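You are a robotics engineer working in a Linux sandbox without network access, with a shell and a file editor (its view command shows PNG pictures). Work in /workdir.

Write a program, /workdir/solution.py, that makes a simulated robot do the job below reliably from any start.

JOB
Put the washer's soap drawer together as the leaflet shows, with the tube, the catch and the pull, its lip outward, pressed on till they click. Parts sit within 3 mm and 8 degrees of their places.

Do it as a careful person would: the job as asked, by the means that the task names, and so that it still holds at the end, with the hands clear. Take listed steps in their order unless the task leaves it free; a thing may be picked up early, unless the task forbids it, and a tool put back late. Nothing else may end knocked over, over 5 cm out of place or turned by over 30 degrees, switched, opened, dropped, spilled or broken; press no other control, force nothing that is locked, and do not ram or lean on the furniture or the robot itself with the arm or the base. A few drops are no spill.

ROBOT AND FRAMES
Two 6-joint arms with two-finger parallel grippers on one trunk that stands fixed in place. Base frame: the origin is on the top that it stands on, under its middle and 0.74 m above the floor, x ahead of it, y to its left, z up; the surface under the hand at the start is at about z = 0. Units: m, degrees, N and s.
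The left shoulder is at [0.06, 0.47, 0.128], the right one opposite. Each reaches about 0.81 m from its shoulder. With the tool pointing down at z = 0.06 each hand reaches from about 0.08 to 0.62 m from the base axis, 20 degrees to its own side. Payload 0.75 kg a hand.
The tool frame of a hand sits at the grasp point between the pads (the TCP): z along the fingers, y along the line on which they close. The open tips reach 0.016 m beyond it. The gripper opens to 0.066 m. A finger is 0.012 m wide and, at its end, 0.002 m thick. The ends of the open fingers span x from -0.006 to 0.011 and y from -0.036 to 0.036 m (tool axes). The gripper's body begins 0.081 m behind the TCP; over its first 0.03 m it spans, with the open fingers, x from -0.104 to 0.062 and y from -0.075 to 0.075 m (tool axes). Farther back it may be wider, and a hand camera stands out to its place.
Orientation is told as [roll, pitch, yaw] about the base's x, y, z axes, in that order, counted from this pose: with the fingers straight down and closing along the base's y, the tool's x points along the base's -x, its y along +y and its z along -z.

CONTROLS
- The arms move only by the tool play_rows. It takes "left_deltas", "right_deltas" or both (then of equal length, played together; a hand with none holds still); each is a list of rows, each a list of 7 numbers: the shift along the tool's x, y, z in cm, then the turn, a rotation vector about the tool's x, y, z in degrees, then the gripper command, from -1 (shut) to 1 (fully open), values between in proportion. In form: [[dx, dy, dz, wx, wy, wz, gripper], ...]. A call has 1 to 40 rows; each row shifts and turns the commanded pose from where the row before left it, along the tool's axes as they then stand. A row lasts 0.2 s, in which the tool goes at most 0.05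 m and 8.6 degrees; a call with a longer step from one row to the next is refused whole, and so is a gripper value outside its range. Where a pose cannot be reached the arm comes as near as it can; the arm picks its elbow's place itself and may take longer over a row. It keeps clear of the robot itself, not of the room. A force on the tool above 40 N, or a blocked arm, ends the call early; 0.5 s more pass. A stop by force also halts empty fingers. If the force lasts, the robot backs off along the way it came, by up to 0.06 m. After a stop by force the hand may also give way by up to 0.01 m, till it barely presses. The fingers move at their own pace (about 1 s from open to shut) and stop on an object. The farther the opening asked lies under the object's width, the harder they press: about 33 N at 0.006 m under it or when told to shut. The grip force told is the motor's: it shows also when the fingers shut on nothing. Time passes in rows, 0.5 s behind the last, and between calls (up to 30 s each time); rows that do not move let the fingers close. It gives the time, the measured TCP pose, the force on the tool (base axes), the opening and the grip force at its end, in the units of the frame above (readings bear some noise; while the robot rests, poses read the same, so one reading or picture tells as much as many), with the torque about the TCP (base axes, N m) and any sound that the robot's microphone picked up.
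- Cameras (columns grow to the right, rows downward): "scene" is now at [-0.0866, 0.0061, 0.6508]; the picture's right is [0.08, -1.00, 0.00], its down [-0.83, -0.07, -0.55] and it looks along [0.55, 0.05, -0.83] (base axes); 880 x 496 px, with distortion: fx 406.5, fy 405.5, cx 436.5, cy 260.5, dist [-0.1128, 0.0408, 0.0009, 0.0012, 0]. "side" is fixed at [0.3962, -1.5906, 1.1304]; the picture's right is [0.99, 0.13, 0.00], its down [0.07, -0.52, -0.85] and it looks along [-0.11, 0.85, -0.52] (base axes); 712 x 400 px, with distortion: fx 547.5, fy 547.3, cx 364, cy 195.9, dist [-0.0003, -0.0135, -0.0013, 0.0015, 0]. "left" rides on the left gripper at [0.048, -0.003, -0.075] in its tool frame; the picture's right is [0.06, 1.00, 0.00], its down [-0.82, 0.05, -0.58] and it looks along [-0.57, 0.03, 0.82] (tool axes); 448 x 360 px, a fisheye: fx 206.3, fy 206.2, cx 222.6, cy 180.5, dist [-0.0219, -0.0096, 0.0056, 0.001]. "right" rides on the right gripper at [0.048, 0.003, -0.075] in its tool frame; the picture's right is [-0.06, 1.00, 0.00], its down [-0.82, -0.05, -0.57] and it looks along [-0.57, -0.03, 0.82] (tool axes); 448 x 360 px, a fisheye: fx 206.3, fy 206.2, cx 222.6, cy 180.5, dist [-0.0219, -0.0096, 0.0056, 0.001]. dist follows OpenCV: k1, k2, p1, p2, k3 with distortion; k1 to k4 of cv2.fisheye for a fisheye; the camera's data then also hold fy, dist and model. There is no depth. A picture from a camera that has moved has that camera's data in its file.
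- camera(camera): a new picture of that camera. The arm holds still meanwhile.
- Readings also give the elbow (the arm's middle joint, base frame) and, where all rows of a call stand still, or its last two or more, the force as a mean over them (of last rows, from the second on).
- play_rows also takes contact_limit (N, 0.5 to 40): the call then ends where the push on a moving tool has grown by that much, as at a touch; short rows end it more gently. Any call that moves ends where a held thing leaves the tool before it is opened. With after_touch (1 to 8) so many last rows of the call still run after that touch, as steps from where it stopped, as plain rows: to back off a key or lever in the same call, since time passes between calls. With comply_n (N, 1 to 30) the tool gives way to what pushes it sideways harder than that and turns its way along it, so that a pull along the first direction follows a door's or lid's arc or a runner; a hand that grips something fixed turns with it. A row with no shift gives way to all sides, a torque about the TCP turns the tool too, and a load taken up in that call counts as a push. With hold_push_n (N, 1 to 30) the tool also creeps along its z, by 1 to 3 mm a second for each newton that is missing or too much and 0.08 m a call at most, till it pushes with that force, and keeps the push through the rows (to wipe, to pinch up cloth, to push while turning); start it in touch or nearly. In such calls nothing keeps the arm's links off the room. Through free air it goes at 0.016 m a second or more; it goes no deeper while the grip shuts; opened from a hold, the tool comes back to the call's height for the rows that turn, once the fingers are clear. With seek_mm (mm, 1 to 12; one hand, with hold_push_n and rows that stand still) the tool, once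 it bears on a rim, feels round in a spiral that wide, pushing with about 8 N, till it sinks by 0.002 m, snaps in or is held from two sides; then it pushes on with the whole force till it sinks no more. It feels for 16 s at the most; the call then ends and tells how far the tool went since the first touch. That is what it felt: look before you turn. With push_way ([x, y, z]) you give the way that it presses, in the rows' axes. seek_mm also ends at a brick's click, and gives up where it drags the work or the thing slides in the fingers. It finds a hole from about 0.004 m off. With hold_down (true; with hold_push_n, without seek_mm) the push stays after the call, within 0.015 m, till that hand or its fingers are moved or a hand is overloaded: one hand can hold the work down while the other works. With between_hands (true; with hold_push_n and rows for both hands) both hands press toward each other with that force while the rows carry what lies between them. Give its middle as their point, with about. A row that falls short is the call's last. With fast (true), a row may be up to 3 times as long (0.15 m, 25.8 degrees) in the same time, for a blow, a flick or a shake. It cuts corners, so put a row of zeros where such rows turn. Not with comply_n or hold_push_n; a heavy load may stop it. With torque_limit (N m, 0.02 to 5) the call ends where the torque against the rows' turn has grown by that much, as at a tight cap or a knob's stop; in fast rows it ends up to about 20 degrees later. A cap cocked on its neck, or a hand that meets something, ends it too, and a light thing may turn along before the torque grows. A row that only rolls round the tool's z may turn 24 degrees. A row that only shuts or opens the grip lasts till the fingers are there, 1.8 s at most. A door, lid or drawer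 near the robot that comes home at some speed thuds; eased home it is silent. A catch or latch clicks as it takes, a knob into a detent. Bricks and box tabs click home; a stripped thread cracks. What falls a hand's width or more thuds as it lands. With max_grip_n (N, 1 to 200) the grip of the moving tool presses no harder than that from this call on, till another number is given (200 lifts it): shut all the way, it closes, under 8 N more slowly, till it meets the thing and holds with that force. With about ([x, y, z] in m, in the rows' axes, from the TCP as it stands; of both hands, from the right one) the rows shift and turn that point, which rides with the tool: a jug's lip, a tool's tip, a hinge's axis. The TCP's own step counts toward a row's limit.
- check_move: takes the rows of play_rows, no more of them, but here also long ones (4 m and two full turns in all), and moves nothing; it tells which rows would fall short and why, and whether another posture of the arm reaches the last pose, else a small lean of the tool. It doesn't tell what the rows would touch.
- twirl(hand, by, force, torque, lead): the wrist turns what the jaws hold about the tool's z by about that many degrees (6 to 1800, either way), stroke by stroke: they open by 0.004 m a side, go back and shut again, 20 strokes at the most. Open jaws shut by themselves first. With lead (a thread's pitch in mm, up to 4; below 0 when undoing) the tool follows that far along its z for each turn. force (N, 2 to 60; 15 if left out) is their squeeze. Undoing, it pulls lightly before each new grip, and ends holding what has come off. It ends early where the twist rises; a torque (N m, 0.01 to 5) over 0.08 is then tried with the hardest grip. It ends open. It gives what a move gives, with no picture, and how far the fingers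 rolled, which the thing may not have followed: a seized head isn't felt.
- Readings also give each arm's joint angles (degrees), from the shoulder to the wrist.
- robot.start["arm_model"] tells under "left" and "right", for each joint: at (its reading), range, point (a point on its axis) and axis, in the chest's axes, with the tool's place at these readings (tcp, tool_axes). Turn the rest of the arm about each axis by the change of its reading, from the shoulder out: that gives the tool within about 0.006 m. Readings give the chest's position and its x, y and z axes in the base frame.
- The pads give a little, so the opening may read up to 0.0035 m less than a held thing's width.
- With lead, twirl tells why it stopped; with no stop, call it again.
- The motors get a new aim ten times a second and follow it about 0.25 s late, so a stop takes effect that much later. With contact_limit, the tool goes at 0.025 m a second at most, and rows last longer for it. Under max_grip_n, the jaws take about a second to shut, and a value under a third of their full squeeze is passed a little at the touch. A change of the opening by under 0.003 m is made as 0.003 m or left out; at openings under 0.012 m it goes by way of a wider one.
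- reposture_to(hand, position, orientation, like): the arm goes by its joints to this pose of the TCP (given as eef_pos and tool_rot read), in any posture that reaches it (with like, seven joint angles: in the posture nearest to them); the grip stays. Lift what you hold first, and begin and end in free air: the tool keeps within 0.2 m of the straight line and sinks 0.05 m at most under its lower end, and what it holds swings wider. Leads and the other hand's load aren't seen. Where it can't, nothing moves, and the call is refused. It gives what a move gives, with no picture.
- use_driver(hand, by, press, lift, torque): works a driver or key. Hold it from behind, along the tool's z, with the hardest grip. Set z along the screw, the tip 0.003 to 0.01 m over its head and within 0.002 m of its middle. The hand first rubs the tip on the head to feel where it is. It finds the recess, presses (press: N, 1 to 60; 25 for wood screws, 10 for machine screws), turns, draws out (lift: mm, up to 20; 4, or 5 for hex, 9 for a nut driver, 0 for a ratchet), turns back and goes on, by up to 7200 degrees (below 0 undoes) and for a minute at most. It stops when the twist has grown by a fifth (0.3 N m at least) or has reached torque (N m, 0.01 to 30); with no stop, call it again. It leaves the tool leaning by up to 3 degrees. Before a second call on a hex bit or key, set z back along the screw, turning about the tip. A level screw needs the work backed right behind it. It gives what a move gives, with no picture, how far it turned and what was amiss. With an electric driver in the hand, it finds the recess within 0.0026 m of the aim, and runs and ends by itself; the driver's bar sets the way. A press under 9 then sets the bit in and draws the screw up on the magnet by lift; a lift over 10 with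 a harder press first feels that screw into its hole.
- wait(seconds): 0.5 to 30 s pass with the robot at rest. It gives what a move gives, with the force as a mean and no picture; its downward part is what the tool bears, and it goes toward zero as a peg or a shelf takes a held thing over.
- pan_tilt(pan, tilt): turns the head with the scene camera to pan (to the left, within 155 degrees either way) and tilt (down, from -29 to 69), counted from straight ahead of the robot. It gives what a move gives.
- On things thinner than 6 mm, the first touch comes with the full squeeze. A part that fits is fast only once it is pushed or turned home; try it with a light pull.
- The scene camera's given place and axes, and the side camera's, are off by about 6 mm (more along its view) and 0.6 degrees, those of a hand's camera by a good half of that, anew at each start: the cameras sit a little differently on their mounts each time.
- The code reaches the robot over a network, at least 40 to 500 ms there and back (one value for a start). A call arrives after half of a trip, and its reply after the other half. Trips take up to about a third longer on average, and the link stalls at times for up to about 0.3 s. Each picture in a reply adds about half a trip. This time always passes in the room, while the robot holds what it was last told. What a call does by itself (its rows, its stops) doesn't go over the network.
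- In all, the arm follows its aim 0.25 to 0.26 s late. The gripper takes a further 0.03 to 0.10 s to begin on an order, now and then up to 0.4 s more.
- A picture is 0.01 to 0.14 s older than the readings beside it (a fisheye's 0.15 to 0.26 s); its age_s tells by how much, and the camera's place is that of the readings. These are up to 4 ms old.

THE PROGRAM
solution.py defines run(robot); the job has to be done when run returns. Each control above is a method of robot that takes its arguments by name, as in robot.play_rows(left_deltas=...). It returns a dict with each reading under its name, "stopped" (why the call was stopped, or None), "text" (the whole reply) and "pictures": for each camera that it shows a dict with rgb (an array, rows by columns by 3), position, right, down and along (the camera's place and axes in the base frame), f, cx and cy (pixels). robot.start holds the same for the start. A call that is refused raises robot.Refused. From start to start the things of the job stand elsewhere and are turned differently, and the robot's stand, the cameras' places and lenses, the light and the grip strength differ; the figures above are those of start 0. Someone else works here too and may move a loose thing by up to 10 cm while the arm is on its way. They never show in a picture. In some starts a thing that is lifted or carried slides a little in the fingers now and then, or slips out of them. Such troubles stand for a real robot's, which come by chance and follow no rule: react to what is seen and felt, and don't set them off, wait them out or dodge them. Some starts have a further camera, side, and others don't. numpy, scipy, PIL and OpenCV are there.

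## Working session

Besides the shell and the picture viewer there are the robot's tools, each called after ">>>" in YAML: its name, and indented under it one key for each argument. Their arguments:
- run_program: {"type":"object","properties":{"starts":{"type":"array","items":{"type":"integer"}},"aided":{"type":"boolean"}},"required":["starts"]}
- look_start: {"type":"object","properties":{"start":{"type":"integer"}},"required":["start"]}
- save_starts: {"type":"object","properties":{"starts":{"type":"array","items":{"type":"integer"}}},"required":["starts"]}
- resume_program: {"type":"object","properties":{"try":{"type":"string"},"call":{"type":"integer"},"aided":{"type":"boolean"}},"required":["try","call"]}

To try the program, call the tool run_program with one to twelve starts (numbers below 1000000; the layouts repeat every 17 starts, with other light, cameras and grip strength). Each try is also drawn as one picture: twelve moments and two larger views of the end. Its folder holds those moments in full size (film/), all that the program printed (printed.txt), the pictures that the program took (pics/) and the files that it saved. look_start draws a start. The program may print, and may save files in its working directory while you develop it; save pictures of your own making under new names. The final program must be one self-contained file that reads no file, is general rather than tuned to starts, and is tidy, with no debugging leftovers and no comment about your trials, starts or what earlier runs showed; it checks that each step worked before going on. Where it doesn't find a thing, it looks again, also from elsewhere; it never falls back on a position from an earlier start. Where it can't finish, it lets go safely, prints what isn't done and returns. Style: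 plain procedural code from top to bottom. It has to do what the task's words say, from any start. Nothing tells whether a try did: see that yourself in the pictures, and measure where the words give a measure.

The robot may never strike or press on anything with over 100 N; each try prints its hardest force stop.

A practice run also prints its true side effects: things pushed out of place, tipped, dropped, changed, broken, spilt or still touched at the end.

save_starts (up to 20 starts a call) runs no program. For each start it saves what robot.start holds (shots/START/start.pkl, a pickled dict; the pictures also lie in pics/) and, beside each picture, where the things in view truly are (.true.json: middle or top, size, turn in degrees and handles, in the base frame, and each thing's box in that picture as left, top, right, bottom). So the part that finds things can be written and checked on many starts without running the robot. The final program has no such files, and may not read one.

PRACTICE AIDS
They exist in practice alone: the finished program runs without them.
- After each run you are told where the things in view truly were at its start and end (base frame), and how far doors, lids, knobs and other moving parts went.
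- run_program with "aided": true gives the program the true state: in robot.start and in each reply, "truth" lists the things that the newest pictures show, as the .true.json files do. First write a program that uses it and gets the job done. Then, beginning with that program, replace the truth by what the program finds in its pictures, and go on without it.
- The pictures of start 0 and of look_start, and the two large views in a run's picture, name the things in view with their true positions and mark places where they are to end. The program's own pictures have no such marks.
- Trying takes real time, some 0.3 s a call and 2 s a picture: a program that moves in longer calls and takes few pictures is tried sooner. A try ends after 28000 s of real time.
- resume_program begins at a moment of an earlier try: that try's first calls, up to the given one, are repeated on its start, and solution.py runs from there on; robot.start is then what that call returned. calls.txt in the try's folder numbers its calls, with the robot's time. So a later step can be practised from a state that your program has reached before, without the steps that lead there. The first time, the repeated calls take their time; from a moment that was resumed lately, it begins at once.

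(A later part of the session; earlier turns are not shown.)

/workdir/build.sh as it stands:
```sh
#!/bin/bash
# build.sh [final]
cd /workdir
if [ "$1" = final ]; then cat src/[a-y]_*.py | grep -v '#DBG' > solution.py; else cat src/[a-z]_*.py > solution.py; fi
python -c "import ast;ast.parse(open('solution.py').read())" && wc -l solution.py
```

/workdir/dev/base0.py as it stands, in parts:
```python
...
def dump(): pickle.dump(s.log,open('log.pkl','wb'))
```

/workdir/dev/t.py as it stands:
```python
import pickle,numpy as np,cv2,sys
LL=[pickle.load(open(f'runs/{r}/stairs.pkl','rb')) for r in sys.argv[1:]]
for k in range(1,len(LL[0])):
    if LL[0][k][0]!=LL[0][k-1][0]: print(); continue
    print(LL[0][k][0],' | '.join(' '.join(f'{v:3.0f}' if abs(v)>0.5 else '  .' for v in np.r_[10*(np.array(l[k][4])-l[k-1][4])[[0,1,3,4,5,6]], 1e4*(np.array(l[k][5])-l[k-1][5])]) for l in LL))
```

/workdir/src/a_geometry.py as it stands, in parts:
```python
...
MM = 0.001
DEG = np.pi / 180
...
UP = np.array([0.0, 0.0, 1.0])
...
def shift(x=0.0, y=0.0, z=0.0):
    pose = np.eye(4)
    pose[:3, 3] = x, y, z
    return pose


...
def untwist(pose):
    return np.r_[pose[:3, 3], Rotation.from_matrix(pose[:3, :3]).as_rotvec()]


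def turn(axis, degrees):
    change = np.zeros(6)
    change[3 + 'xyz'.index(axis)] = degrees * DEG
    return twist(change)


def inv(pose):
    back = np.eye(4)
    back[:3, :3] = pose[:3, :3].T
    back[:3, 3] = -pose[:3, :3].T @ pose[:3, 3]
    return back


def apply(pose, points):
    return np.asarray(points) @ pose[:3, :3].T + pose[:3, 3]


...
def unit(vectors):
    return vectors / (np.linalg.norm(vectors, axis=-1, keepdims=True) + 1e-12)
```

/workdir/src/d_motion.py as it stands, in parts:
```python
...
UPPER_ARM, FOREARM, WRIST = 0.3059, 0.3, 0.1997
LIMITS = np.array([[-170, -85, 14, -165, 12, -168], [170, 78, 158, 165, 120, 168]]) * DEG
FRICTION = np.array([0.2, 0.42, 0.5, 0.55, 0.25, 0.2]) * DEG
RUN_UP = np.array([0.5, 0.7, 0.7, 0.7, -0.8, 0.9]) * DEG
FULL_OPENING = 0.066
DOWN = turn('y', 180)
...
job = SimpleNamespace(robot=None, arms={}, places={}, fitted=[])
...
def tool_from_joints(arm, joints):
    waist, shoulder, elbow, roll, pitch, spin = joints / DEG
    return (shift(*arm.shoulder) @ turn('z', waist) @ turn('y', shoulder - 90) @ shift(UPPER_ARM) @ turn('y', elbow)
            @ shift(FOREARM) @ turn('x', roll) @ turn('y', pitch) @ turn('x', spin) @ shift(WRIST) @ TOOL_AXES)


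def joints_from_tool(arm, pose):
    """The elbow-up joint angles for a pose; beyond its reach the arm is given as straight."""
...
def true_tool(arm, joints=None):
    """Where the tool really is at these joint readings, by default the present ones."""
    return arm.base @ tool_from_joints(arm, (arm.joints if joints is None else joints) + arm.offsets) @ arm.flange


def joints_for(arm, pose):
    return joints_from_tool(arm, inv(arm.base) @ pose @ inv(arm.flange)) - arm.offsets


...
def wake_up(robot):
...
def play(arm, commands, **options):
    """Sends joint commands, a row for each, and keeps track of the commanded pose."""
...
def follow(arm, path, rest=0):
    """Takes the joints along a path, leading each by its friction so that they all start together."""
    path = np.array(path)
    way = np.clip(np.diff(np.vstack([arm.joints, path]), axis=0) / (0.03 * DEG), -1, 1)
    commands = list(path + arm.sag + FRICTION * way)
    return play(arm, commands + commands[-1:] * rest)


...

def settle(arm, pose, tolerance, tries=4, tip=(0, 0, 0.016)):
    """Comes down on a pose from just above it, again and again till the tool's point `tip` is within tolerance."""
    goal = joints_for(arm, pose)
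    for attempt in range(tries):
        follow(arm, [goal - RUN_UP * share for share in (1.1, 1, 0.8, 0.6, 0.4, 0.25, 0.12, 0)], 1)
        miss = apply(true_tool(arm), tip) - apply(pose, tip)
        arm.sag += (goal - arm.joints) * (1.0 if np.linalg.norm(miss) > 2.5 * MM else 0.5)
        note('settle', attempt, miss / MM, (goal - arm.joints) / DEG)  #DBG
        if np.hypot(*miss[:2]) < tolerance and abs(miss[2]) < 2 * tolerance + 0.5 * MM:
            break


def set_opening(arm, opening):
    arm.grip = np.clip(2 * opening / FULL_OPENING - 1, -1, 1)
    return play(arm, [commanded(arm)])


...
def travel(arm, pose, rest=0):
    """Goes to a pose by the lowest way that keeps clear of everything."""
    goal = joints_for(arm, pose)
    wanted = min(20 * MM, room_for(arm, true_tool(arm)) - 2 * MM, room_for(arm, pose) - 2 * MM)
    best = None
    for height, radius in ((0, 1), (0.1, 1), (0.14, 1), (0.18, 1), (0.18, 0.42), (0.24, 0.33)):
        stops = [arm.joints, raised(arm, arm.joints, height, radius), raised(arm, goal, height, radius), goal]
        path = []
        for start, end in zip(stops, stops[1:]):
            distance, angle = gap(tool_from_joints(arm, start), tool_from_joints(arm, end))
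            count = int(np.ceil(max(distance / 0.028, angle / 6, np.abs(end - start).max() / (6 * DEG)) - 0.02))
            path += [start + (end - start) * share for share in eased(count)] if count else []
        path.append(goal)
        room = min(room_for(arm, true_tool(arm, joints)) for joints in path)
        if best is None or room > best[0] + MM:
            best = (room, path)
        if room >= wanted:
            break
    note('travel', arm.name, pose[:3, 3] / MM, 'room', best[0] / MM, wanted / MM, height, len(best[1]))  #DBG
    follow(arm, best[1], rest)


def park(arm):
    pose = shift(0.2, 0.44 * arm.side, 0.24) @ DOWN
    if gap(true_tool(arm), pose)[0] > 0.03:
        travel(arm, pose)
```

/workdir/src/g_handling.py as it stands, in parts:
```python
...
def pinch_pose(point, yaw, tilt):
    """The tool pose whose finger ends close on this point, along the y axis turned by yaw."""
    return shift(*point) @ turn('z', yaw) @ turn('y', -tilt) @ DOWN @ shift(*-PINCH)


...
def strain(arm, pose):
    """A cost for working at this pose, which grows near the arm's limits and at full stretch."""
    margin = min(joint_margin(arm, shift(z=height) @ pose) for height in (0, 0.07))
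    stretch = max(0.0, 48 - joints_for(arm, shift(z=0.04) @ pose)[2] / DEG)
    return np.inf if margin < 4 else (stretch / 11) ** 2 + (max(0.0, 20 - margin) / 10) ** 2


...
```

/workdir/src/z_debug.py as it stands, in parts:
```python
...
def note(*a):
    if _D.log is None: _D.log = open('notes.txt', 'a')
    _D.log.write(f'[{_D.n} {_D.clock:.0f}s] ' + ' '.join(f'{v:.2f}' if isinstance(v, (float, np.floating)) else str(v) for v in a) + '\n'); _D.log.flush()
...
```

>>> run_program:
  starts: [4,5]

```text
start 4: the program ran to its end; ended at 113 s after 108 calls; force stops 0; side effects: none; picture: runs/017_start4/film.png
truly, at the start (base frame, m): soap drawer body middle [0.188, -0.068, 0.022], turned -61.0 degrees; siphon cap middle [0.342, 0.0, 0.022], turned -118.0 degrees; softener cover middle [0.121, -0.274, 0.012], turned 82.0 degrees; liquid gate middle [0.251, 0.137, 0.033], turned -85.0 degrees; soak divider middle [0.304, 0.142, 0.033], turned -85.0 degrees; bleach cup middle [0.417, -0.073, 0.027], turned -37.0 degrees; drawer front middle [0.183, 0.251, 0.032], turned -85.0 degrees; siphon tube middle [0.251, -0.223, 0.008], turned 40.0 degrees; release catch middle [0.374, -0.225, 0.008], turned 25.0 degrees; drawer pull middle [-0.021, 0.167, 0.007], turned 62.0 degrees; divider holder middle [0.278, 0.14, 0.011], turned -85.0 degrees; soap drawer leaflet middle [0.578, -0.053, 0.133], turned -91.0 degrees
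truly, at the end (base frame, m): soap drawer body middle [0.188, -0.068, 0.022], turned -61.0 degrees; siphon cap middle [0.342, 0.0, 0.022], turned -118.0 degrees; softener cover middle [0.121, -0.274, 0.012], turned 82.0 degrees; liquid gate middle [0.251, 0.137, 0.033], turned -85.0 degrees; soak divider middle [0.304, 0.142, 0.033], turned -85.0 degrees; bleach cup middle [0.417, -0.073, 0.027], turned -37.0 degrees; drawer front middle [0.183, 0.251, 0.032], turned -85.0 degrees; siphon tube middle [0.251, -0.223, 0.008], turned 40.0 degrees; release catch middle [0.374, -0.225, 0.008], turned 25.0 degrees; drawer pull middle [-0.021, 0.167, 0.007], turned 62.0 degrees; divider holder middle [0.278, 0.14, 0.011], turned -85.0 degrees; soap drawer leaflet middle [0.578, -0.053, 0.133], turned -91.0 degrees
real 83 cpu 1 calls 108

start 5: the program ran to its end; ended at 111 s after 108 calls; force stops 0; side effects: none; picture: runs/017_start5/film.png
truly, at the start (base frame, m): soap drawer body middle [0.154, -0.039, 0.022], turned 93.0 degrees; siphon cap middle [0.053, -0.205, 0.022], turned 111.0 degrees; softener cover middle [0.271, -0.247, 0.012], turned -110.0 degrees; liquid gate middle [0.283, 0.039, 0.033], turned -90.0 degrees; soak divider middle [0.336, 0.039, 0.033], turned -90.0 degrees; bleach cup middle [0.392, -0.321, 0.027], turned -67.0 degrees; drawer front middle [0.059, 0.146, 0.032], turned -85.0 degrees; siphon tube middle [0.182, -0.226, 0.008], turned 109.0 degrees; release catch middle [0.04, -0.289, 0.008], turned -68.0 degrees; drawer pull middle [0.241, 0.275, 0.007], turned -117.0 degrees; soap drawer leaflet middle [0.5, 0.067, 0.133], turned -91.0 degrees
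truly, at the end (base frame, m): soap drawer body middle [0.154, -0.039, 0.022], turned 93.0 degrees; siphon cap middle [0.053, -0.205, 0.022], turned 111.0 degrees; softener cover middle [0.271, -0.247, 0.012], turned -110.0 degrees; liquid gate middle [0.283, 0.039, 0.033], turned -90.0 degrees; soak divider middle [0.336, 0.039, 0.033], turned -90.0 degrees; bleach cup middle [0.392, -0.321, 0.027], turned -67.0 degrees; drawer front middle [0.059, 0.146, 0.032], turned -85.0 degrees; siphon tube middle [0.182, -0.226, 0.008], turned 109.0 degrees; release catch middle [0.04, -0.289, 0.008], turned -68.0 degrees; drawer pull middle [0.241, 0.275, 0.007], turned -117.0 degrees; divider holder middle [0.31, 0.039, 0.011], turned -90.0 degrees; soap drawer leaflet middle [0.5, 0.067, 0.133], turned -91.0 degrees
real 76 cpu 1 calls 108
```

```bash
cd /workdir; python dev/t.py 017_start4 017_start5
```

```text
j0   .   1  -1   1   .   .  -1   2   1 |   .   .   .   .   .   .   .   1   .
j0   .   .   .   .   .   .   .   2   . |   .   .   .   .   .   1  -1   1   .
j0   .   .  -1   .   .   .   .   1   1 |   .   .   .   .   .   .  -3   2   1
j0   1   .   .   .   .   1  -3  -1  -2 |   1   .   .   .   .   1   .   3  -2
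j0   .   .   .   .   .   .  -3   3   1 |   1   .   .   .   .   1  -4   3   .
j0   .   .   .   .   .   1   .   1   . |   .   .   .   .   .   .  -8   4   2
j0   2   .   .   .   .   . -14  10   3 |   1   .  -1   .   .   1  -4   3   .
j0   .   .   .   .   .   .  -1   1   . |   1   .   .   .   3   .  -9  -6  -2
j0   .   .  -1   .   .   .   .   .   . |   .   2  -2   .   1   .   2   5   1
j0   2   .   .   .   .   . -14   7  -3 |   .   .   .   .   .   .   .   1   3
j0   .   .   .   .   .   .   .   .   . |   .   .   .   .   .   .  -1   2   .
j0   .   .   .   .  -1   .   1   4  -1 |   1   .   .   .   .   .  -9   5   .
j0   .   1   .   .   .   .   .   .   . |   .   .   .   .   .   .  -2   1   .
j0   1   .   .   .   .   .  -6   5   1 |   1   .   .   .   .   .  -3   1  -1

j3   1   1  -1   .   1   2  -7  10   1 |   .   1  -2   .   1   1   1   4   2
j3   .   .   .   2  -3   .  -1  10   . |   .   .   .   .   .   .   .   1   1
j3   .   .   .   .   .   .  -1   1  -1 |   1   .   .   .   .   2 -11   6  -2
j3   .   .   .   .   .   .   .   .   . |   .   1   .   .   .   .  -2   2   .
j3   .   1  -1   2   3   .  -9  -4  -3 |   .   .   .   7   .   . -20  10   1
j3   .   1  -1   .   .   .   1   3  -1 |   .   .  -1   .   .   .   .   1   .
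j3   .   .   .   5   .   . -19   9   1 |   .   .   .   .   1   .  -1  -1   1
j3   .   .   .   .   .   .  -1   2   . |   1   .   .   .   .   .   .   1   .
j3   .   .  -1   .   .   .   2   3  -1 |   .   .   .   .   .   .   .   1   .
j3   .   .   .   .   .   .   2   3   4 |   .   .   .   .   .   .   .   .   1
j3   .   .  -1   .   .   .   .   1   . |   .   .  -1   .   .   .  -1   1   .
j3   .   1   .   5   .   . -15   8   . |   .   .   .   7   1   . -21  11  -2
j3   .   .   .   1   .   .  -2   2   . |   .   .   .   .   .   .   .   1   1
j3   .   .   .   .   .   .   .   1   . |   .   2  -2   .   1   .   1   5   1

j5   .   .   .   .   .   1  -3   3   . |   .   3  -5   .   4   5   .   6   1
j5   .   1  -2   1   1   .  -2   6   . |   .   .   .   .   .   .   .   2   1
j5   .   .   .   .   .   .  -1   1   1 |   .   .   .   .   .   .   .   1   .
j5   .   2  -4   2   6   4  -4   2   9 |   .   .  -1   .   .   .   .   1   1
j5   1   .  -1   .   .   .  -1   1   . |   .   .   .   3  -2   3  -3  11  -1
j5   .   .   .   .   .   .   .   1   1 |   .   1   .   .  -1   .   1   3  -1
j5   .   1  -1   .   1   .   2   3   1 |   .   .   .   .   .   .   .   .  -1
j5   .   1  -1   .   .   4   1   3   1 |   .   .   .   .   .   .  -1   .  -1
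j5   .   .   .   .   .   .   1   1   . |   .   .   1   .   .   4   .  -1  -1
j5   .   .  -1   .   .   .   .   1   1 |   .   .   .   .   .   .  -2  -1  -1
j5   .   .   .   .   .   .  -1   2  -1 |   .   .   .   .   .   .   .   .   .
j5   .   .   .   .  -1   2   1   3   . |   1   .   .   .   .   .   1   3  -3
j5   .   .   .   .   .   .   .   1   . |   .   .   .   .   1   3  -2  -3   .
j5   .   .   .   .   .   1   1   1   . |   .   .   .   .   1   1  -1  -2   .

j4   .   .   .   .   .   .   .   1   1 |   .   .   .   .   .   1   .   2   1
j4   .   2  -1   3   2   1  -8   4  -8 |   .   1  -2   .   3   .  -2  -3   1
j4   .   .   .   .   1   .  -2  -1   . |   1   .   .   .   .   .   .   1   .
j4   .   .  -1   .   .   .   .   1   1 |   .   1  -1   .   2   .  -1  -4 -10
j4   .   .   .   .   .   .   .   1   . |   .   .   .   .   .   .   .   1   1
j4   .   .   .   .  -1   .   1   4   . |   .   .   .   .   1   .  -2  -4   .
j4   .   .   .   .   7   . -12 -24   . |   .   .   .   .   .   .  -1   1   .
j4   .   .   .   .   .   .  -1   .   1 |   .   .   .   .   .   .   .   1   .
j4   .   .   .   .   .   .   .   1   . |   .   1   .   1   .   .  -1   .   .
j4   1   .   .   .   .   .   1   3   1 |   .   .  -1  -1   7   . -12 -18   2
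j4   .   .   .   .  -1   .   .   3  -2 |   1   1  -1   .   1   .   .   5   2
j4   .   .   .   .   .   1  -1   .  -1 |   .   .  -1   .   .   .  -1  -1  -1
j4   .   .   .   .   6   . -12 -18   2 |   .   .   .   .   .   .   .   .   .
j4   .   .   .   .  -1   .   .   3  -1 |   .   .   .   .   2   5  -4  -5   .

j1   .   .   .   .   .   .  -1   1   . |   .   .   .   .   .   .   .   2   .
j1   .   .   .   .  -1   .   1   4   . |   .   .   .   .  -1   1   4   5  -1
j1   .   .   .   .   .   .   .   .   . |   .   .   .   .  -1   .   .   1   .
j1   .   .   .   .  -1   .   .   4   . |   1   1   .   .   .   1  -5   3  -1
j1   .   1   .   .   .   .   .   1  -1 |   .   .   .   .   .   .   .   .  -1
j1   .   .  -1   .   .   .   .   1   . |   .   3  -1   .   5   .  -5 -13 -21
j1   .   .   1   .  -3   .   5  10  -5 |   1   2  -3   .   1   .   1  13   1
j1   .   .   .   .   .   .   .   .  -2 |   .   .   .   .   .   .   .   .   .
j1   .   2   .   2   5   . -17 -11 -21 |   .   .  -1   .   .   .   .   1  -1
j1   .   1   .   .   2   .  -3  -3  -5 |   .   1   .   .  -1   .   1   1  -7
j1   .   .  -1   .   .   .   .   1   . |   .   .   .   .   .   3   .   1  -4
j1   .   .   .   .  -1   .   1   3   . |   .   1   .   .   .   .  -1   1  -1
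j1   .   1   .   .   .   .   2  -1  -4 |   .   .   .   .   .   .   .   1  -1
j1   .   .   .   .  -1   .   .   1  -2 |   .   .   .   .   .   .   .   .   .

w2   2   2  -1   4  -1   . -15  19  -8 |   1   1  -2   2   3   4 -22  10  -3
w2   1   .  -1   3   3   . -22   .  -1 |   2   3  -4   2   2   2 -11  16  -7
w2   1   2  -3   1   4   4 -11  12   1 |   1   2  -4   .   5  -1 -12   7   8
w2   3   .   .   .  -2   . -16  17  -3 |   2   .   .   2  -3   4 -13  19  -1
w2   .   3  -2   3   3   2 -12   2 -10 |   2   .   .   .   .   . -13   7   1
w2   1   1  -2   2   3  -1 -20   7  -1 |   .   2  -1   5   2   2 -19   2 -12
w2   1   1   .   2  -1   1 -10  10  -6 |   2   .   .   .   .   1 -17   8  -3
w2   3   1  -2   2   3   3 -21   7   . |   2   2   .   .   1   2 -17  10 -12
w2   2   1   .   1   1   1 -22  11  -8 |   1   4  -6   4   8   1 -15   4  -1
w2   2   1  -1   .   .   5 -19   8  -1 |   1   2  -2   2  -1   . -14  22 -10
w2   1   2  -2   2   3   . -14   6 -12 |   2   .   .   .   .   3 -15   5   1
w2   1   4  -4   2   4   .  -7   6  -7 |   2   .   .   .   .   3 -16   5  -3
w2   3   .  -2   .   .   6 -21  18   2 |   1   5  -4   3   5  -1 -12   8 -19
w2   1   2  -1   1   1  -2  -9   7  -7 |   1   2  -4   2   1   1 -14  18   3

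w6   1   2  -4   2   4   1 -13   7  -1 |   3   3  -3   2   2   5 -25  21 -10
w6   2   1  -1   .   .   . -14   9   3 |   2   2  -2   3   2   . -19   8  -7
w6   1   1  -1   2   1   2 -14  11 -10 |   1   2  -3   .   3   2  -8   7  -5
w6   1   2  -1   1   .   3  -9   8  -9 |   1   1  -1   2  -1   .  -8  16   5
w6   2   2  -2   2   3   2 -18   7  -6 |   2   .   .   .   .   3 -17   6  -6
w6   1   2  -1   1   1  -1 -13  10 -11 |   1   3  -3   3   5   1 -24  10  -5
w6   2   1  -1   1   3   2 -22   5   . |   2   2  -3   1   4   2 -15   2  -7
w6   1   1  -2   4   1  -2 -10  12  -1 |   .   1  -1   3   .   1  -8   7  -5
w6   3   .   .   .  -2   5 -19  16   . |   2   2  -1   2   1   2 -19  15  -6
w6   .   3  -3   2   4   1 -14   8 -12 |   1   2  -1   .   2   1 -11   4 -16
w6   2   3  -4   1   5   1 -14   5   1 |   3   1  -1   .  -1   3 -18  11   1
w6   1   1   .   3  -2   2 -12  10  -4 |   .   1   .   4   .  -3 -14  11  -6
w6   2   1   .   .   .   4 -15  12  -9 |   2   3  -3   .   4   3 -12   4  -8
w6   2   1  -2   1   2   3 -23   8  -3 |   2   1  -3   1   2   2 -21  14   5
```

```bash
cd /workdir; cat > src/y_task.py <<'E'


def run(robot):
    wake_up(robot)
    log = []
    arm = job.arms['right']
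    park(job.arms['left']); park(job.arms['right'])
    P = shift(0.06, 0.0, 0.15) @ turn('z', 60) @ DOWN
    P = shift(0.2, -0.47 + 0.45, 0.16) @ turn('z', 60) @ DOWN
    travel(arm, P, 2)
    out = unit((P[:3, 3] - arm.shoulder) * [1, 1, 0]); tan = np.cross(UP, out)
    def rec(tag, r): log.append((tag, arm.command, arm.joints, r['clock'], r['right_joint angles'], np.array([out, tan, UP]) @ r['right_eef_pos'], r['right_tool_rot'], r['right_ft_force'], r['right_torque']))
    def go(tag, d, n=1, rest=0):
        p = arm.command
        rec(tag, play(arm, [joints_from_tool(arm, shift(*(d * MM * (k + 1) / n)) @ p) for k in range(n)] + [joints_from_tool(arm, shift(*(d * MM)) @ p)] * rest))
    for tag, d, n, rows, rest in (('down', -UP, 24, 1, 0), ('out', out, 14, 1, 0), ('in', -out, 20, 1, 0), ('tan', 0.6 * tan, 16, 1, 0), ('dn2', -2 * UP, 14, 3, 1)):
        if tag[0] == 'd':
            go(tag, 25 * UP, 2)
            go(tag, -15 * UP, 4)
        for k in range(n):
            go(tag, d, rows, rest)
    pickle.dump(log, open('stairs.pkl', 'wb'))
E
./build.sh
cat > dev/t.py <<'E'
import pickle,numpy as np,cv2,sys
LL=[pickle.load(open(f'runs/{r}/stairs.pkl','rb')) for r in sys.argv[1:]]
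for k in range(1,len(LL[0])):
    print(f'{LL[0][k][0]:5}',' | '.join(' '.join(f'{v:3.0f}' if abs(v)>0.5 else '  .' for v in np.r_[10*(np.array(l[k][4])-l[k-1][4])[[0,1,3,4,5,6]], 1e4*(np.array(l[k][5])-l[k-1][5])]) for l in LL))
E
```

```text
1259 solution.py
```

>>> run_program:
  starts: [4,5]

```text
start 4: the program ran to its end; ended at 96 s after 95 calls; force stops 0; side effects: none; picture: runs/018_start4/film.png
truly, at the start (base frame, m): soap drawer body middle [0.188, -0.068, 0.022], turned -61.0 degrees; siphon cap middle [0.342, 0.0, 0.022], turned -118.0 degrees; softener cover middle [0.121, -0.274, 0.012], turned 82.0 degrees; liquid gate middle [0.251, 0.137, 0.033], turned -85.0 degrees; soak divider middle [0.304, 0.142, 0.033], turned -85.0 degrees; bleach cup middle [0.417, -0.073, 0.027], turned -37.0 degrees; drawer front middle [0.183, 0.251, 0.032], turned -85.0 degrees; siphon tube middle [0.251, -0.223, 0.008], turned 40.0 degrees; release catch middle [0.374, -0.225, 0.008], turned 25.0 degrees; drawer pull middle [-0.021, 0.167, 0.007], turned 62.0 degrees; divider holder middle [0.278, 0.14, 0.011], turned -85.0 degrees; soap drawer leaflet middle [0.578, -0.053, 0.133], turned -91.0 degrees
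truly, at the end (base frame, m): soap drawer body middle [0.188, -0.068, 0.022], turned -61.0 degrees; siphon cap middle [0.342, 0.0, 0.022], turned -118.0 degrees; softener cover middle [0.121, -0.274, 0.012], turned 82.0 degrees; liquid gate middle [0.251, 0.137, 0.033], turned -85.0 degrees; soak divider middle [0.304, 0.142, 0.033], turned -85.0 degrees; bleach cup middle [0.417, -0.073, 0.027], turned -37.0 degrees; drawer front middle [0.183, 0.251, 0.032], turned -85.0 degrees; siphon tube middle [0.251, -0.223, 0.008], turned 40.0 degrees; release catch middle [0.374, -0.225, 0.008], turned 25.0 degrees; drawer pull middle [-0.021, 0.167, 0.007], turned 62.0 degrees; divider holder middle [0.278, 0.14, 0.011], turned -85.0 degrees; soap drawer leaflet middle [0.578, -0.053, 0.133], turned -91.0 degrees
real 68 cpu 1 calls 95

start 5: the program ran to its end; ended at 93 s after 95 calls; force stops 0; side effects: none; picture: runs/018_start5/film.png
truly, at the start (base frame, m): soap drawer body middle [0.154, -0.039, 0.022], turned 93.0 degrees; siphon cap middle [0.053, -0.205, 0.022], turned 111.0 degrees; softener cover middle [0.271, -0.247, 0.012], turned -110.0 degrees; liquid gate middle [0.283, 0.039, 0.033], turned -90.0 degrees; soak divider middle [0.336, 0.039, 0.033], turned -90.0 degrees; bleach cup middle [0.392, -0.321, 0.027], turned -67.0 degrees; drawer front middle [0.059, 0.146, 0.032], turned -85.0 degrees; siphon tube middle [0.182, -0.226, 0.008], turned 109.0 degrees; release catch middle [0.04, -0.289, 0.008], turned -68.0 degrees; drawer pull middle [0.241, 0.275, 0.007], turned -117.0 degrees; soap drawer leaflet middle [0.5, 0.067, 0.133], turned -91.0 degrees
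truly, at the end (base frame, m): soap drawer body middle [0.154, -0.039, 0.022], turned 93.0 degrees; siphon cap middle [0.053, -0.205, 0.022], turned 111.0 degrees; softener cover middle [0.271, -0.247, 0.012], turned -110.0 degrees; liquid gate middle [0.283, 0.039, 0.033], turned -90.0 degrees; soak divider middle [0.336, 0.039, 0.033], turned -90.0 degrees; bleach cup middle [0.392, -0.321, 0.027], turned -67.0 degrees; drawer front middle [0.059, 0.146, 0.032], turned -85.0 degrees; siphon tube middle [0.182, -0.226, 0.008], turned 109.0 degrees; release catch middle [0.04, -0.289, 0.008], turned -68.0 degrees; drawer pull middle [0.241, 0.275, 0.007], turned -117.0 degrees; divider holder middle [0.31, 0.039, 0.011], turned -90.0 degrees; soap drawer leaflet middle [0.5, 0.067, 0.133], turned -91.0 degrees
real 68 cpu 1 calls 95
```

```bash
cd /workdir; python dev/t.py 018_start4 018_start5
```

```text
down    .  -1  16   . -24   .  22   . -84 |   1   .  20   . -26   .  17   . -109
down    .   .   2   .  -2   .   3  -1  -8 |   .   .   1   .  -1   .   3   .  -7
down    .   .   2   .  -2   .  -3   1  -9 |   .   .   1   .  -2   .   3   2  -8
down    .   .   2   .  -2   .   .   . -12 |   .   .   1   .  -1   .  -4  -2  -5
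down    .   .   3   .  -2   .  -1   . -15 |   .   1   1   .  -2   .   8   2  -3
down    .   .   .   .  -1   .   .   1  -1 |   .   .   3   .  -3   .  -4  -1 -17
down    .   .   2   .  -2   .   2   1  -8 |   .   .   1   .  -1   .   2   2  -6
down    .   .   1   .  -2   .   .   1  -9 |   .   1   .   .  -2   .   8   1 -12
down    .   .   2   .  -2   .   2   . -11 |   .   .   3   .  -2   .  -4  -1 -15
down    .   .   4   .  -3   .  -4  -2 -18 |   .   .   1   .  -2   .   .   .  -8
down    .   .   .   .  -1   .   2   1  -4 |   .   .   2   .  -1   .  -2  -1  -8
down    .   1   2   .  -2   .  -1   1 -11 |   .   .   1   .  -1   .   .   2  -7
down    .   .   1   .  -2   .   2   .  -5 |   .   1   3   .  -3   .  -2  -2 -18
down    .   .   2   .  -3   .   2   1  -7 |   .   .   2   .  -2   .   2   1  -8
down    .   .   6   .  -3   . -10   1 -33 |   .   .   1   .  -2   .   2  -4 -11
down    .   .   .   .  -1   .   2   1  -1 |   .   .   2   .  -2   .  -2   3  -4
down    .   .   .   .   .   1   .   .  -2 |   .   .   .   .  -1   .   1   .  -5
down    .   .   1   .  -2   .   5   .  -1 |   .   .   6   .  -4   .  -9   . -37
down    .   .   1   .  -1   .  -4   .  -8 |   .   .   1   .   .   .  -2   .  -3
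down    .   .   2   .  -2   .   .   1 -12 |   .   .   .   .  -2   .   5   1  -2
down    .   .   2   .  -2   .  -1   . -11 |   .   .   3   .  -2   .  -2   . -14
down    .   .   2   .  -2   .   .  -2 -10 |   .   .   2   .  -1   .  -3   1 -12
down    .   .   2   .  -3   .   2   2  -9 |   .   1   .   .  -2   .   3   .  -2
down    .   .   2   .  -2   .   2   1 -12 |   .   .   4   .  -3   .  -4   . -20
down    .   .   1   .  -2   .   1  -3  -6 |   .   .   .   .  -1   .   2   1  -2
out     .   1   .   .   1   .  -2   4 -11 |   .   .   .   .   .   .   .   .  -1
out     .   2   .   .   .   .  -1  -1 -14 |   .   3   .   .   .   .   2  -2 -23
out     .   3  -2   .   1   .   6   1  -9 |   .   2  -1   .   2   .   .   2 -11
out     .   1  -2   .   1   .   6   3   . |   .   3  -6   .   2   .  16  -2   3
out     .   2  -3   .   1   .   9  -1  -1 |   .   3  -3   .   .   .  13   2  -9
out     .   3  -5   .   2   .  13  -2  -1 |   .   3  -5   .   2   .  13   2   3
out     .   1  -2   .   1   .   5   1   1 |   .   1  -3   .   1   .   6  -2   4
out     .   2  -5   .   3   .   9   .  12 |   1   3  -5   .   3   .  16   1   1
out     .   2  -3   .   1   .  12   2  -3 |   .   1  -2   .   .   .   4  -1   .
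out     1   2  -3   .   1   .   8   .  -3 |   .   3  -2   .   1   .  10   1  -9
out     .   4  -8   .   4   .  23   .   5 |   .   1  -3   .   .   .   7  -1   2
out     .   3  -1   .   .   .   3   1 -12 |   .   2  -2   .   1   .   7   1   1
out     .   1  -5   .   1   .  15  -1  11 |   .   3  -6   .   2   .  18  -2   .
out     .   1  -1   .   1   .   4   .   . |   .   1  -1   .   1   .   3   .   1
in     -1   .  -1   .   .   .   1  -1   1 |   .   .  -1   .   .   .   2   .   .
in      .   .   .   .  -1   .   3  -1  -2 |   .   .   .   .   .   .   1   1   .
in      .   1   .   .  -2   .   4   .   . |   .   .   .   .  -1   .   3   .  -1
in      .   .   3   .  -1   .  -8   1 -16 |   .   .   3   .  -1   . -12  -3 -18
in      .  -1   7   .  -2   . -17  -1 -33 |  -1   .   3   .  -1   .  -5   3 -11
in      .   .   3   .  -1   . -12   1 -14 |   .   .   4   .  -2   . -10  -2 -19
in      .   .   4   .  -2   .  -8   3 -20 |   .   .   3   .   .   . -11   2 -16
in      .   .   1   .  -1   .  -1   .  -1 |   .  -1   3   .  -1   .  -9   .  -8
in      1  -3   3   .   .   .  -9  -2   9 |   .  -2   3   .  -1   . -12   1   1
in      .  -2   4   .  -1   . -16   .  -2 |   .  -2   5   .  -3   . -11  -3  -7
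in      .  -3   3   .  -1   . -10  -2   4 |   .  -3   4   .  -1   . -11   2   5
in      .  -3   6   .  -3   . -15   4  -3 |   .   .   1   .  -1   .  -2  -1  -2
in      .  -2   2   .  -1   .  -6  -2   3 |   .  -4   6   .  -2   . -19  -1  -1
in      .  -2   2   .   .   .  -9   1   5 |   .  -3   4   .  -1   . -14   2   8
in      .  -2   4   .  -2   .  -9  -1  -3 |   .  -2   3   .  -1   .  -8  -1  -2
in      .  -2   5   .  -2   . -15   .  -5 |   .  -1   .   .  -1   .   .   1   1
in      .  -3   3   .  -1   . -12   1   2 |   .  -2   5   .  -1  -1 -14   .  -3
in      .  -1   2   .   .   .  -8   1   5 |   .  -3   5   .  -2   . -14  -3  -2
in      .  -3   4   .  -2   . -12  -3  -3 |   .  -2   5   .  -2   . -12   1  -2
in      .  -3   5   .  -2   . -13   2  -1 |   .  -1   .   .  -1   .  -1   1   3
tan     .  -1   3   .  -1   .  -7  -1  -6 |   .   .   .   .   1   .  -1   .   1
tan     .   .   .   .   .   .  -1   1   1 |   .  -1   1   .  -1   .  -3   .   1
tan     .   .   .   .   .   .   .   .   . |   1  -1   2   .  -1   .  -7   .   3
tan     .   .   .   .   .   .   .   .   1 |   .  -1   .   .   .   1   1  11   1
tan     .   .   .   .   .   .   .   1   1 |   2   .   .   .   .   1  -2  15  -1
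tan     1   .   .   .   .   2   1  12   . |   1   .   .   .   .   .   .   1   1
tan     1   .   .   .   .   .   .   3   1 |   .   .   1   .   .   .  -1   1   1
tan     1   .   .   .   .   2   .  14   2 |   .   .   .   .   .   1   .   4   2
tan     .  -1   .   .   .   .   .   .   1 |   1  -1   .   .   .   1   .   4   .
tan     2   .   .   .   .   2  -1  16   2 |   1   .   .   .   .   1   .   9   .
tan     .   .   .   .   .   .   .   .   1 |   .   .   .  -1   .   .   .   1   1
tan     .   .   .   .   .   .   .   1   1 |   2   .   .   .   .   1   1  11   3
tan     .   .   .   .   1   1  -3   2   1 |   1   .   .   .   .   2  -3  12   1
tan     2   .   .   .   .   1   2  11   1 |   .   .   .   .   .   .   .   2   1
tan     .   .   .   .   .   .   .   1   1 |   1   .   .   .   1   1  -2   9   2
tan     .   .   .   .   .   1   .   2   . |   .  -1   .   .   .   .   .   1   1
dn2     2   . -36   .  42   1  -3  17 188 |   .  -1 -37   .  45   .  -6   1 202
dn2     .  -1  12   . -22   .  28  -1 -61 |   1   .  16   . -25   1  25   3 -84
dn2     .   .   4   .  -3   .  -1   1 -16 |   .   .   4   .  -5   .  -3   . -24
dn2     1   .   4   .  -4   1  -6   1 -22 |   .   .   4   .  -2   .  -8   4 -17
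dn2     .   .   4   .  -5   .   1   . -20 |   .   .   5   .  -6   .   1   . -23
dn2     .   .   3   .  -3   .   .   2 -16 |   .   .   3   .  -4   .   4  -1 -18
dn2     .  -1   3   .  -4   .  -3  -2 -12 |   1   .   2   .  -2   .  -2   3  -8
dn2     .   .   5   .  -4   .  -5   . -24 |   .  -1   6   .  -5   1 -12   2 -30
dn2     .   .   2   .  -4   .   3   1 -11 |   .   .   1   .  -3   .   8   .  -6
dn2     .   .   1   .  -1   .   1   1  -5 |   .   .   5   .  -4   .  -8   2 -22
dn2     .   .   5   .  -5   .  -1   . -24 |   .   .   3   .  -4   .   4   . -15
dn2     .   .   4   .  -5   .  -1   1 -20 |   .   .   2   .  -4   .   3   . -11
dn2     .   .   3   .  -4   .   2   2 -15 |   .   .   .   .  -2   .   5   1  -4
dn2     .   .   3   .  -5   .   3   . -16 |   .   .   2   .  -3   .   4   1 -10
dn2     .   .   .   .  -1   .   3   .  -3 |   .   .   6   .  -6   .  -8   1 -30
dn2     .   .   5   .  -4   .  -4   1 -23 |   .   1   2   .  -4   .   4   2 -13
```

```bash
cd /workdir; python - <<'E'
import re
s=open('src/d_motion.py').read()
s=s.replace("""FRICTION = np.array([0.2, 0.42, 0.5, 0.55, 0.25, 0.2]) * DEG
RUN_UP = np.array([0.5, 0.7, 0.7, 0.7, -0.8, 0.9]) * DEG""","""FRICTION = np.array([0.2, 0.52, 0.45, 0.15, 0.1, 0.2]) * DEG""")
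a=s.index("def settle("); b=s.index("def set_opening")
s=s[:a]+'''def wrist_rates(arm):
    """How the wrist shifts with waist, shoulder and elbow, a column for each."""
    wrists = [apply(tool_from_joints(arm, arm.joints + change), [0, 0, -WRIST]) for change in 1e-4 * np.eye(7, 6, -1)[:4]]
    return (wrists[1:] - wrists[0]).T * 1e4


def nudge(arm, move, rows=1, **options):
    """Shifts the commanded pose without turning it, which keeps the joints' friction as it is."""
    start = arm.command
    return play(arm, [joints_from_tool(arm, shift(*move * (row + 1) / rows) @ start) for row in range(rows)], **options)


def miss_of(arm, pose, tip):
    return apply(pose, tip) - apply(true_tool(arm), tip)


def creep(arm, pose, tip, drop):
    """A small step down that steers the tool's point `tip` toward the pose without turning a joint back."""
    rates = wrist_rates(arm)
    turns = np.linalg.solve(rates, [*miss_of(arm, pose, tip)[:2] * 0.8, -drop]).clip(0)
    turns[1:] *= drop / abs(rates[2] @ turns)
    nudge(arm, rates @ turns, 2)


def run_up(arm, pose, height):
    """Comes to this height over the pose with waist, shoulder and elbow all turning forward."""
    back = np.array([1.5 * MM, height / 2, height / 2]) / np.linalg.norm(wrist_rates(arm), axis=0)
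    goal = joints_for(arm, pose) - [*back, 0, -back[1:].sum(), back[0]]
    swing = np.array([0.6, 0.6, 0.8, 0, -1.4, 0.6]) * DEG
    follow(arm, [goal - swing * share for share in (1.1, 1, 0.8, 0.6, 0.4, 0.2, 0)], 1)
    arm.sag += 0.8 * (goal - arm.joints)
    return goal - arm.joints


def settle(arm, pose, tolerance, tries=4, tip=(0, 0, 0.016)):
    """Comes down on a pose from above, again and again till the tool's point `tip` is within tolerance."""
    for attempt in range(tries):
        err = run_up(arm, pose, 9 * MM)
        trace = [miss_of(arm, pose, tip)]  #DBG
        while (miss := miss_of(arm, pose, tip))[2] < -1.2 * MM and np.hypot(*miss[:2]) < 2.5 * MM - 0.3 * miss[2]:
            creep(arm, pose, tip, np.clip(-miss[2] / 2, 1.5 * MM, 3 * MM))
            trace.append(miss_of(arm, pose, tip))  #DBG
        R = turn('z', -arm.joints[0] / DEG)[:3, :3]  #DBG
        note('settle', attempt, err / DEG, *[(R @ t / MM).round(1) for t in trace])  #DBG
        if np.hypot(*miss[:2]) < tolerance:
            break


'''+s[b:]
s=s.replace("""    follow(arm, best[1], rest)
""","""    follow(arm, best[1], rest)
    arm.sag += 0.5 * (goal - arm.joints)
""")
open('src/d_motion.py','w').write(s)
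E
cat > src/y_task.py <<'E'


def run(robot):
    wake_up(robot)
    rng = np.random.default_rng(int(abs(robot.start['right_eef_pos'][0]) * 1e4))
    for arm in job.arms.values(): park(arm)
    for arm in job.arms.values():
        n = 0
        while n < 6:
            p = np.array([rng.uniform(0.15, 0.32), rng.uniform(-0.08, 0.08), 0.088])
            yaw = rng.uniform(-180, 180); tilt = rng.choice([0, 0, 12, -12, 24])
            pose = pinch_pose(p, yaw, tilt)
            if strain(arm, pose) > 3: continue
            n += 1
            tip = apply(inv(pose), p - 0.03 * UP)
            travel(arm, shift(z=0.02) @ pose, 1)
            note('POSE', arm.name, tilt, joints_for(arm, pose) / DEG)
            settle(arm, pose, 0.6 * MM, 4, tip)
            tr = []
            for k in range(2):
                creep(arm, pose, tip, 2.5 * MM); tr.append((turn('z', -arm.joints[0] / DEG)[:3, :3] @ miss_of(arm, pose, tip) / MM).round(1))
            note('after', *tr, untwist(true_tool(arm) @ inv(pose))[3:] / DEG)
        park(arm)
E
./build.sh
```

```text
1296 solution.py
```

>>> run_program:
  starts: [4,5,13]

```text
start 4: the program ran to its end; ended at 242 s after 157 calls; force stops 0; side effects: none; picture: runs/019_start4/film.png
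truly, at the start (base frame, m): soap drawer body middle [0.188, -0.068, 0.022], turned -61.0 degrees; siphon cap middle [0.342, 0.0, 0.022], turned -118.0 degrees; softener cover middle [0.121, -0.274, 0.012], turned 82.0 degrees; liquid gate middle [0.251, 0.137, 0.033], turned -85.0 degrees; soak divider middle [0.304, 0.142, 0.033], turned -85.0 degrees; bleach cup middle [0.417, -0.073, 0.027], turned -37.0 degrees; drawer front middle [0.183, 0.251, 0.032], turned -85.0 degrees; siphon tube middle [0.251, -0.223, 0.008], turned 40.0 degrees; release catch middle [0.374, -0.225, 0.008], turned 25.0 degrees; drawer pull middle [-0.021, 0.167, 0.007], turned 62.0 degrees; divider holder middle [0.278, 0.14, 0.011], turned -85.0 degrees; soap drawer leaflet middle [0.578, -0.053, 0.133], turned -91.0 degrees
truly, at the end (base frame, m): soap drawer body middle [0.188, -0.068, 0.022], turned -61.0 degrees; siphon cap middle [0.342, 0.0, 0.022], turned -118.0 degrees; softener cover middle [0.121, -0.274, 0.012], turned 82.0 degrees; liquid gate middle [0.251, 0.137, 0.033], turned -85.0 degrees; soak divider middle [0.304, 0.142, 0.033], turned -85.0 degrees; bleach cup middle [0.417, -0.073, 0.027], turned -37.0 degrees; drawer front middle [0.183, 0.251, 0.032], turned -85.0 degrees; siphon tube middle [0.251, -0.223, 0.008], turned 40.0 degrees; release catch middle [0.374, -0.225, 0.008], turned 25.0 degrees; drawer pull middle [-0.021, 0.167, 0.007], turned 62.0 degrees; divider holder middle [0.278, 0.14, 0.011], turned -85.0 degrees
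real 209 cpu 2 calls 157

start 5: the program ran to its end; ended at 229 s after 149 calls; force stops 0; side effects: none; picture: runs/019_start5/film.png
truly, at the start (base frame, m): soap drawer body middle [0.154, -0.039, 0.022], turned 93.0 degrees; siphon cap middle [0.053, -0.205, 0.022], turned 111.0 degrees; softener cover middle [0.271, -0.247, 0.012], turned -110.0 degrees; liquid gate middle [0.283, 0.039, 0.033], turned -90.0 degrees; soak divider middle [0.336, 0.039, 0.033], turned -90.0 degrees; bleach cup middle [0.392, -0.321, 0.027], turned -67.0 degrees; drawer front middle [0.059, 0.146, 0.032], turned -85.0 degrees; siphon tube middle [0.182, -0.226, 0.008], turned 109.0 degrees; release catch middle [0.04, -0.289, 0.008], turned -68.0 degrees; drawer pull middle [0.241, 0.275, 0.007], turned -117.0 degrees; soap drawer leaflet middle [0.5, 0.067, 0.133], turned -91.0 degrees
truly, at the end (base frame, m): soap drawer body middle [0.154, -0.039, 0.022], turned 93.0 degrees; siphon cap middle [0.053, -0.205, 0.022], turned 111.0 degrees; softener cover middle [0.271, -0.247, 0.012], turned -110.0 degrees; liquid gate middle [0.283, 0.039, 0.033], turned -90.0 degrees; soak divider middle [0.336, 0.039, 0.033], turned -90.0 degrees; bleach cup middle [0.392, -0.321, 0.027], turned -67.0 degrees; drawer front middle [0.059, 0.146, 0.032], turned -85.0 degrees; siphon tube middle [0.182, -0.226, 0.008], turned 109.0 degrees; release catch middle [0.04, -0.289, 0.008], turned -68.0 degrees; drawer pull middle [0.241, 0.275, 0.007], turned -117.0 degrees
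real 193 cpu 2 calls 149

start 13: the program ran to its end; ended at 267 s after 156 calls; force stops 0; side effects: none; picture: runs/019_start13/film.png
truly, at the start (base frame, m): soap drawer body middle [0.261, 0.001, 0.022], turned -91.0 degrees; siphon cap middle [0.277, -0.122, 0.022], turned 90.0 degrees; softener cover middle [0.266, -0.348, 0.012], turned 153.0 degrees; liquid gate middle [0.325, 0.177, 0.033], turned -71.0 degrees; soak divider middle [0.376, 0.195, 0.033], turned -71.0 degrees; bleach cup middle [0.354, -0.291, 0.027], turned 147.0 degrees; drawer front middle [0.19, 0.247, 0.032], turned -61.0 degrees; siphon tube middle [0.106, -0.149, 0.008], turned 24.0 degrees; release catch middle [0.091, -0.056, 0.008], turned -89.0 degrees; drawer pull middle [0.329, 0.393, 0.007], turned 37.0 degrees; divider holder middle [0.351, 0.186, 0.011], turned -71.0 degrees; soap drawer leaflet middle [0.579, -0.012, 0.133], turned -78.0 degrees
truly, at the end (base frame, m): soap drawer body middle [0.261, 0.001, 0.022], turned -91.0 degrees; siphon cap middle [0.277, -0.122, 0.022], turned 90.0 degrees; softener cover middle [0.266, -0.348, 0.012], turned 153.0 degrees; liquid gate middle [0.325, 0.177, 0.033], turned -71.0 degrees; soak divider middle [0.376, 0.195, 0.033], turned -71.0 degrees; bleach cup middle [0.354, -0.291, 0.027], turned 147.0 degrees; drawer front middle [0.19, 0.247, 0.032], turned -61.0 degrees; siphon tube middle [0.106, -0.149, 0.008], turned 24.0 degrees; release catch middle [0.091, -0.056, 0.008], turned -89.0 degrees; drawer pull middle [0.329, 0.393, 0.007], turned 37.0 degrees; divider holder middle [0.351, 0.186, 0.011], turned -71.0 degrees
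real 240 cpu 2 calls 156
```

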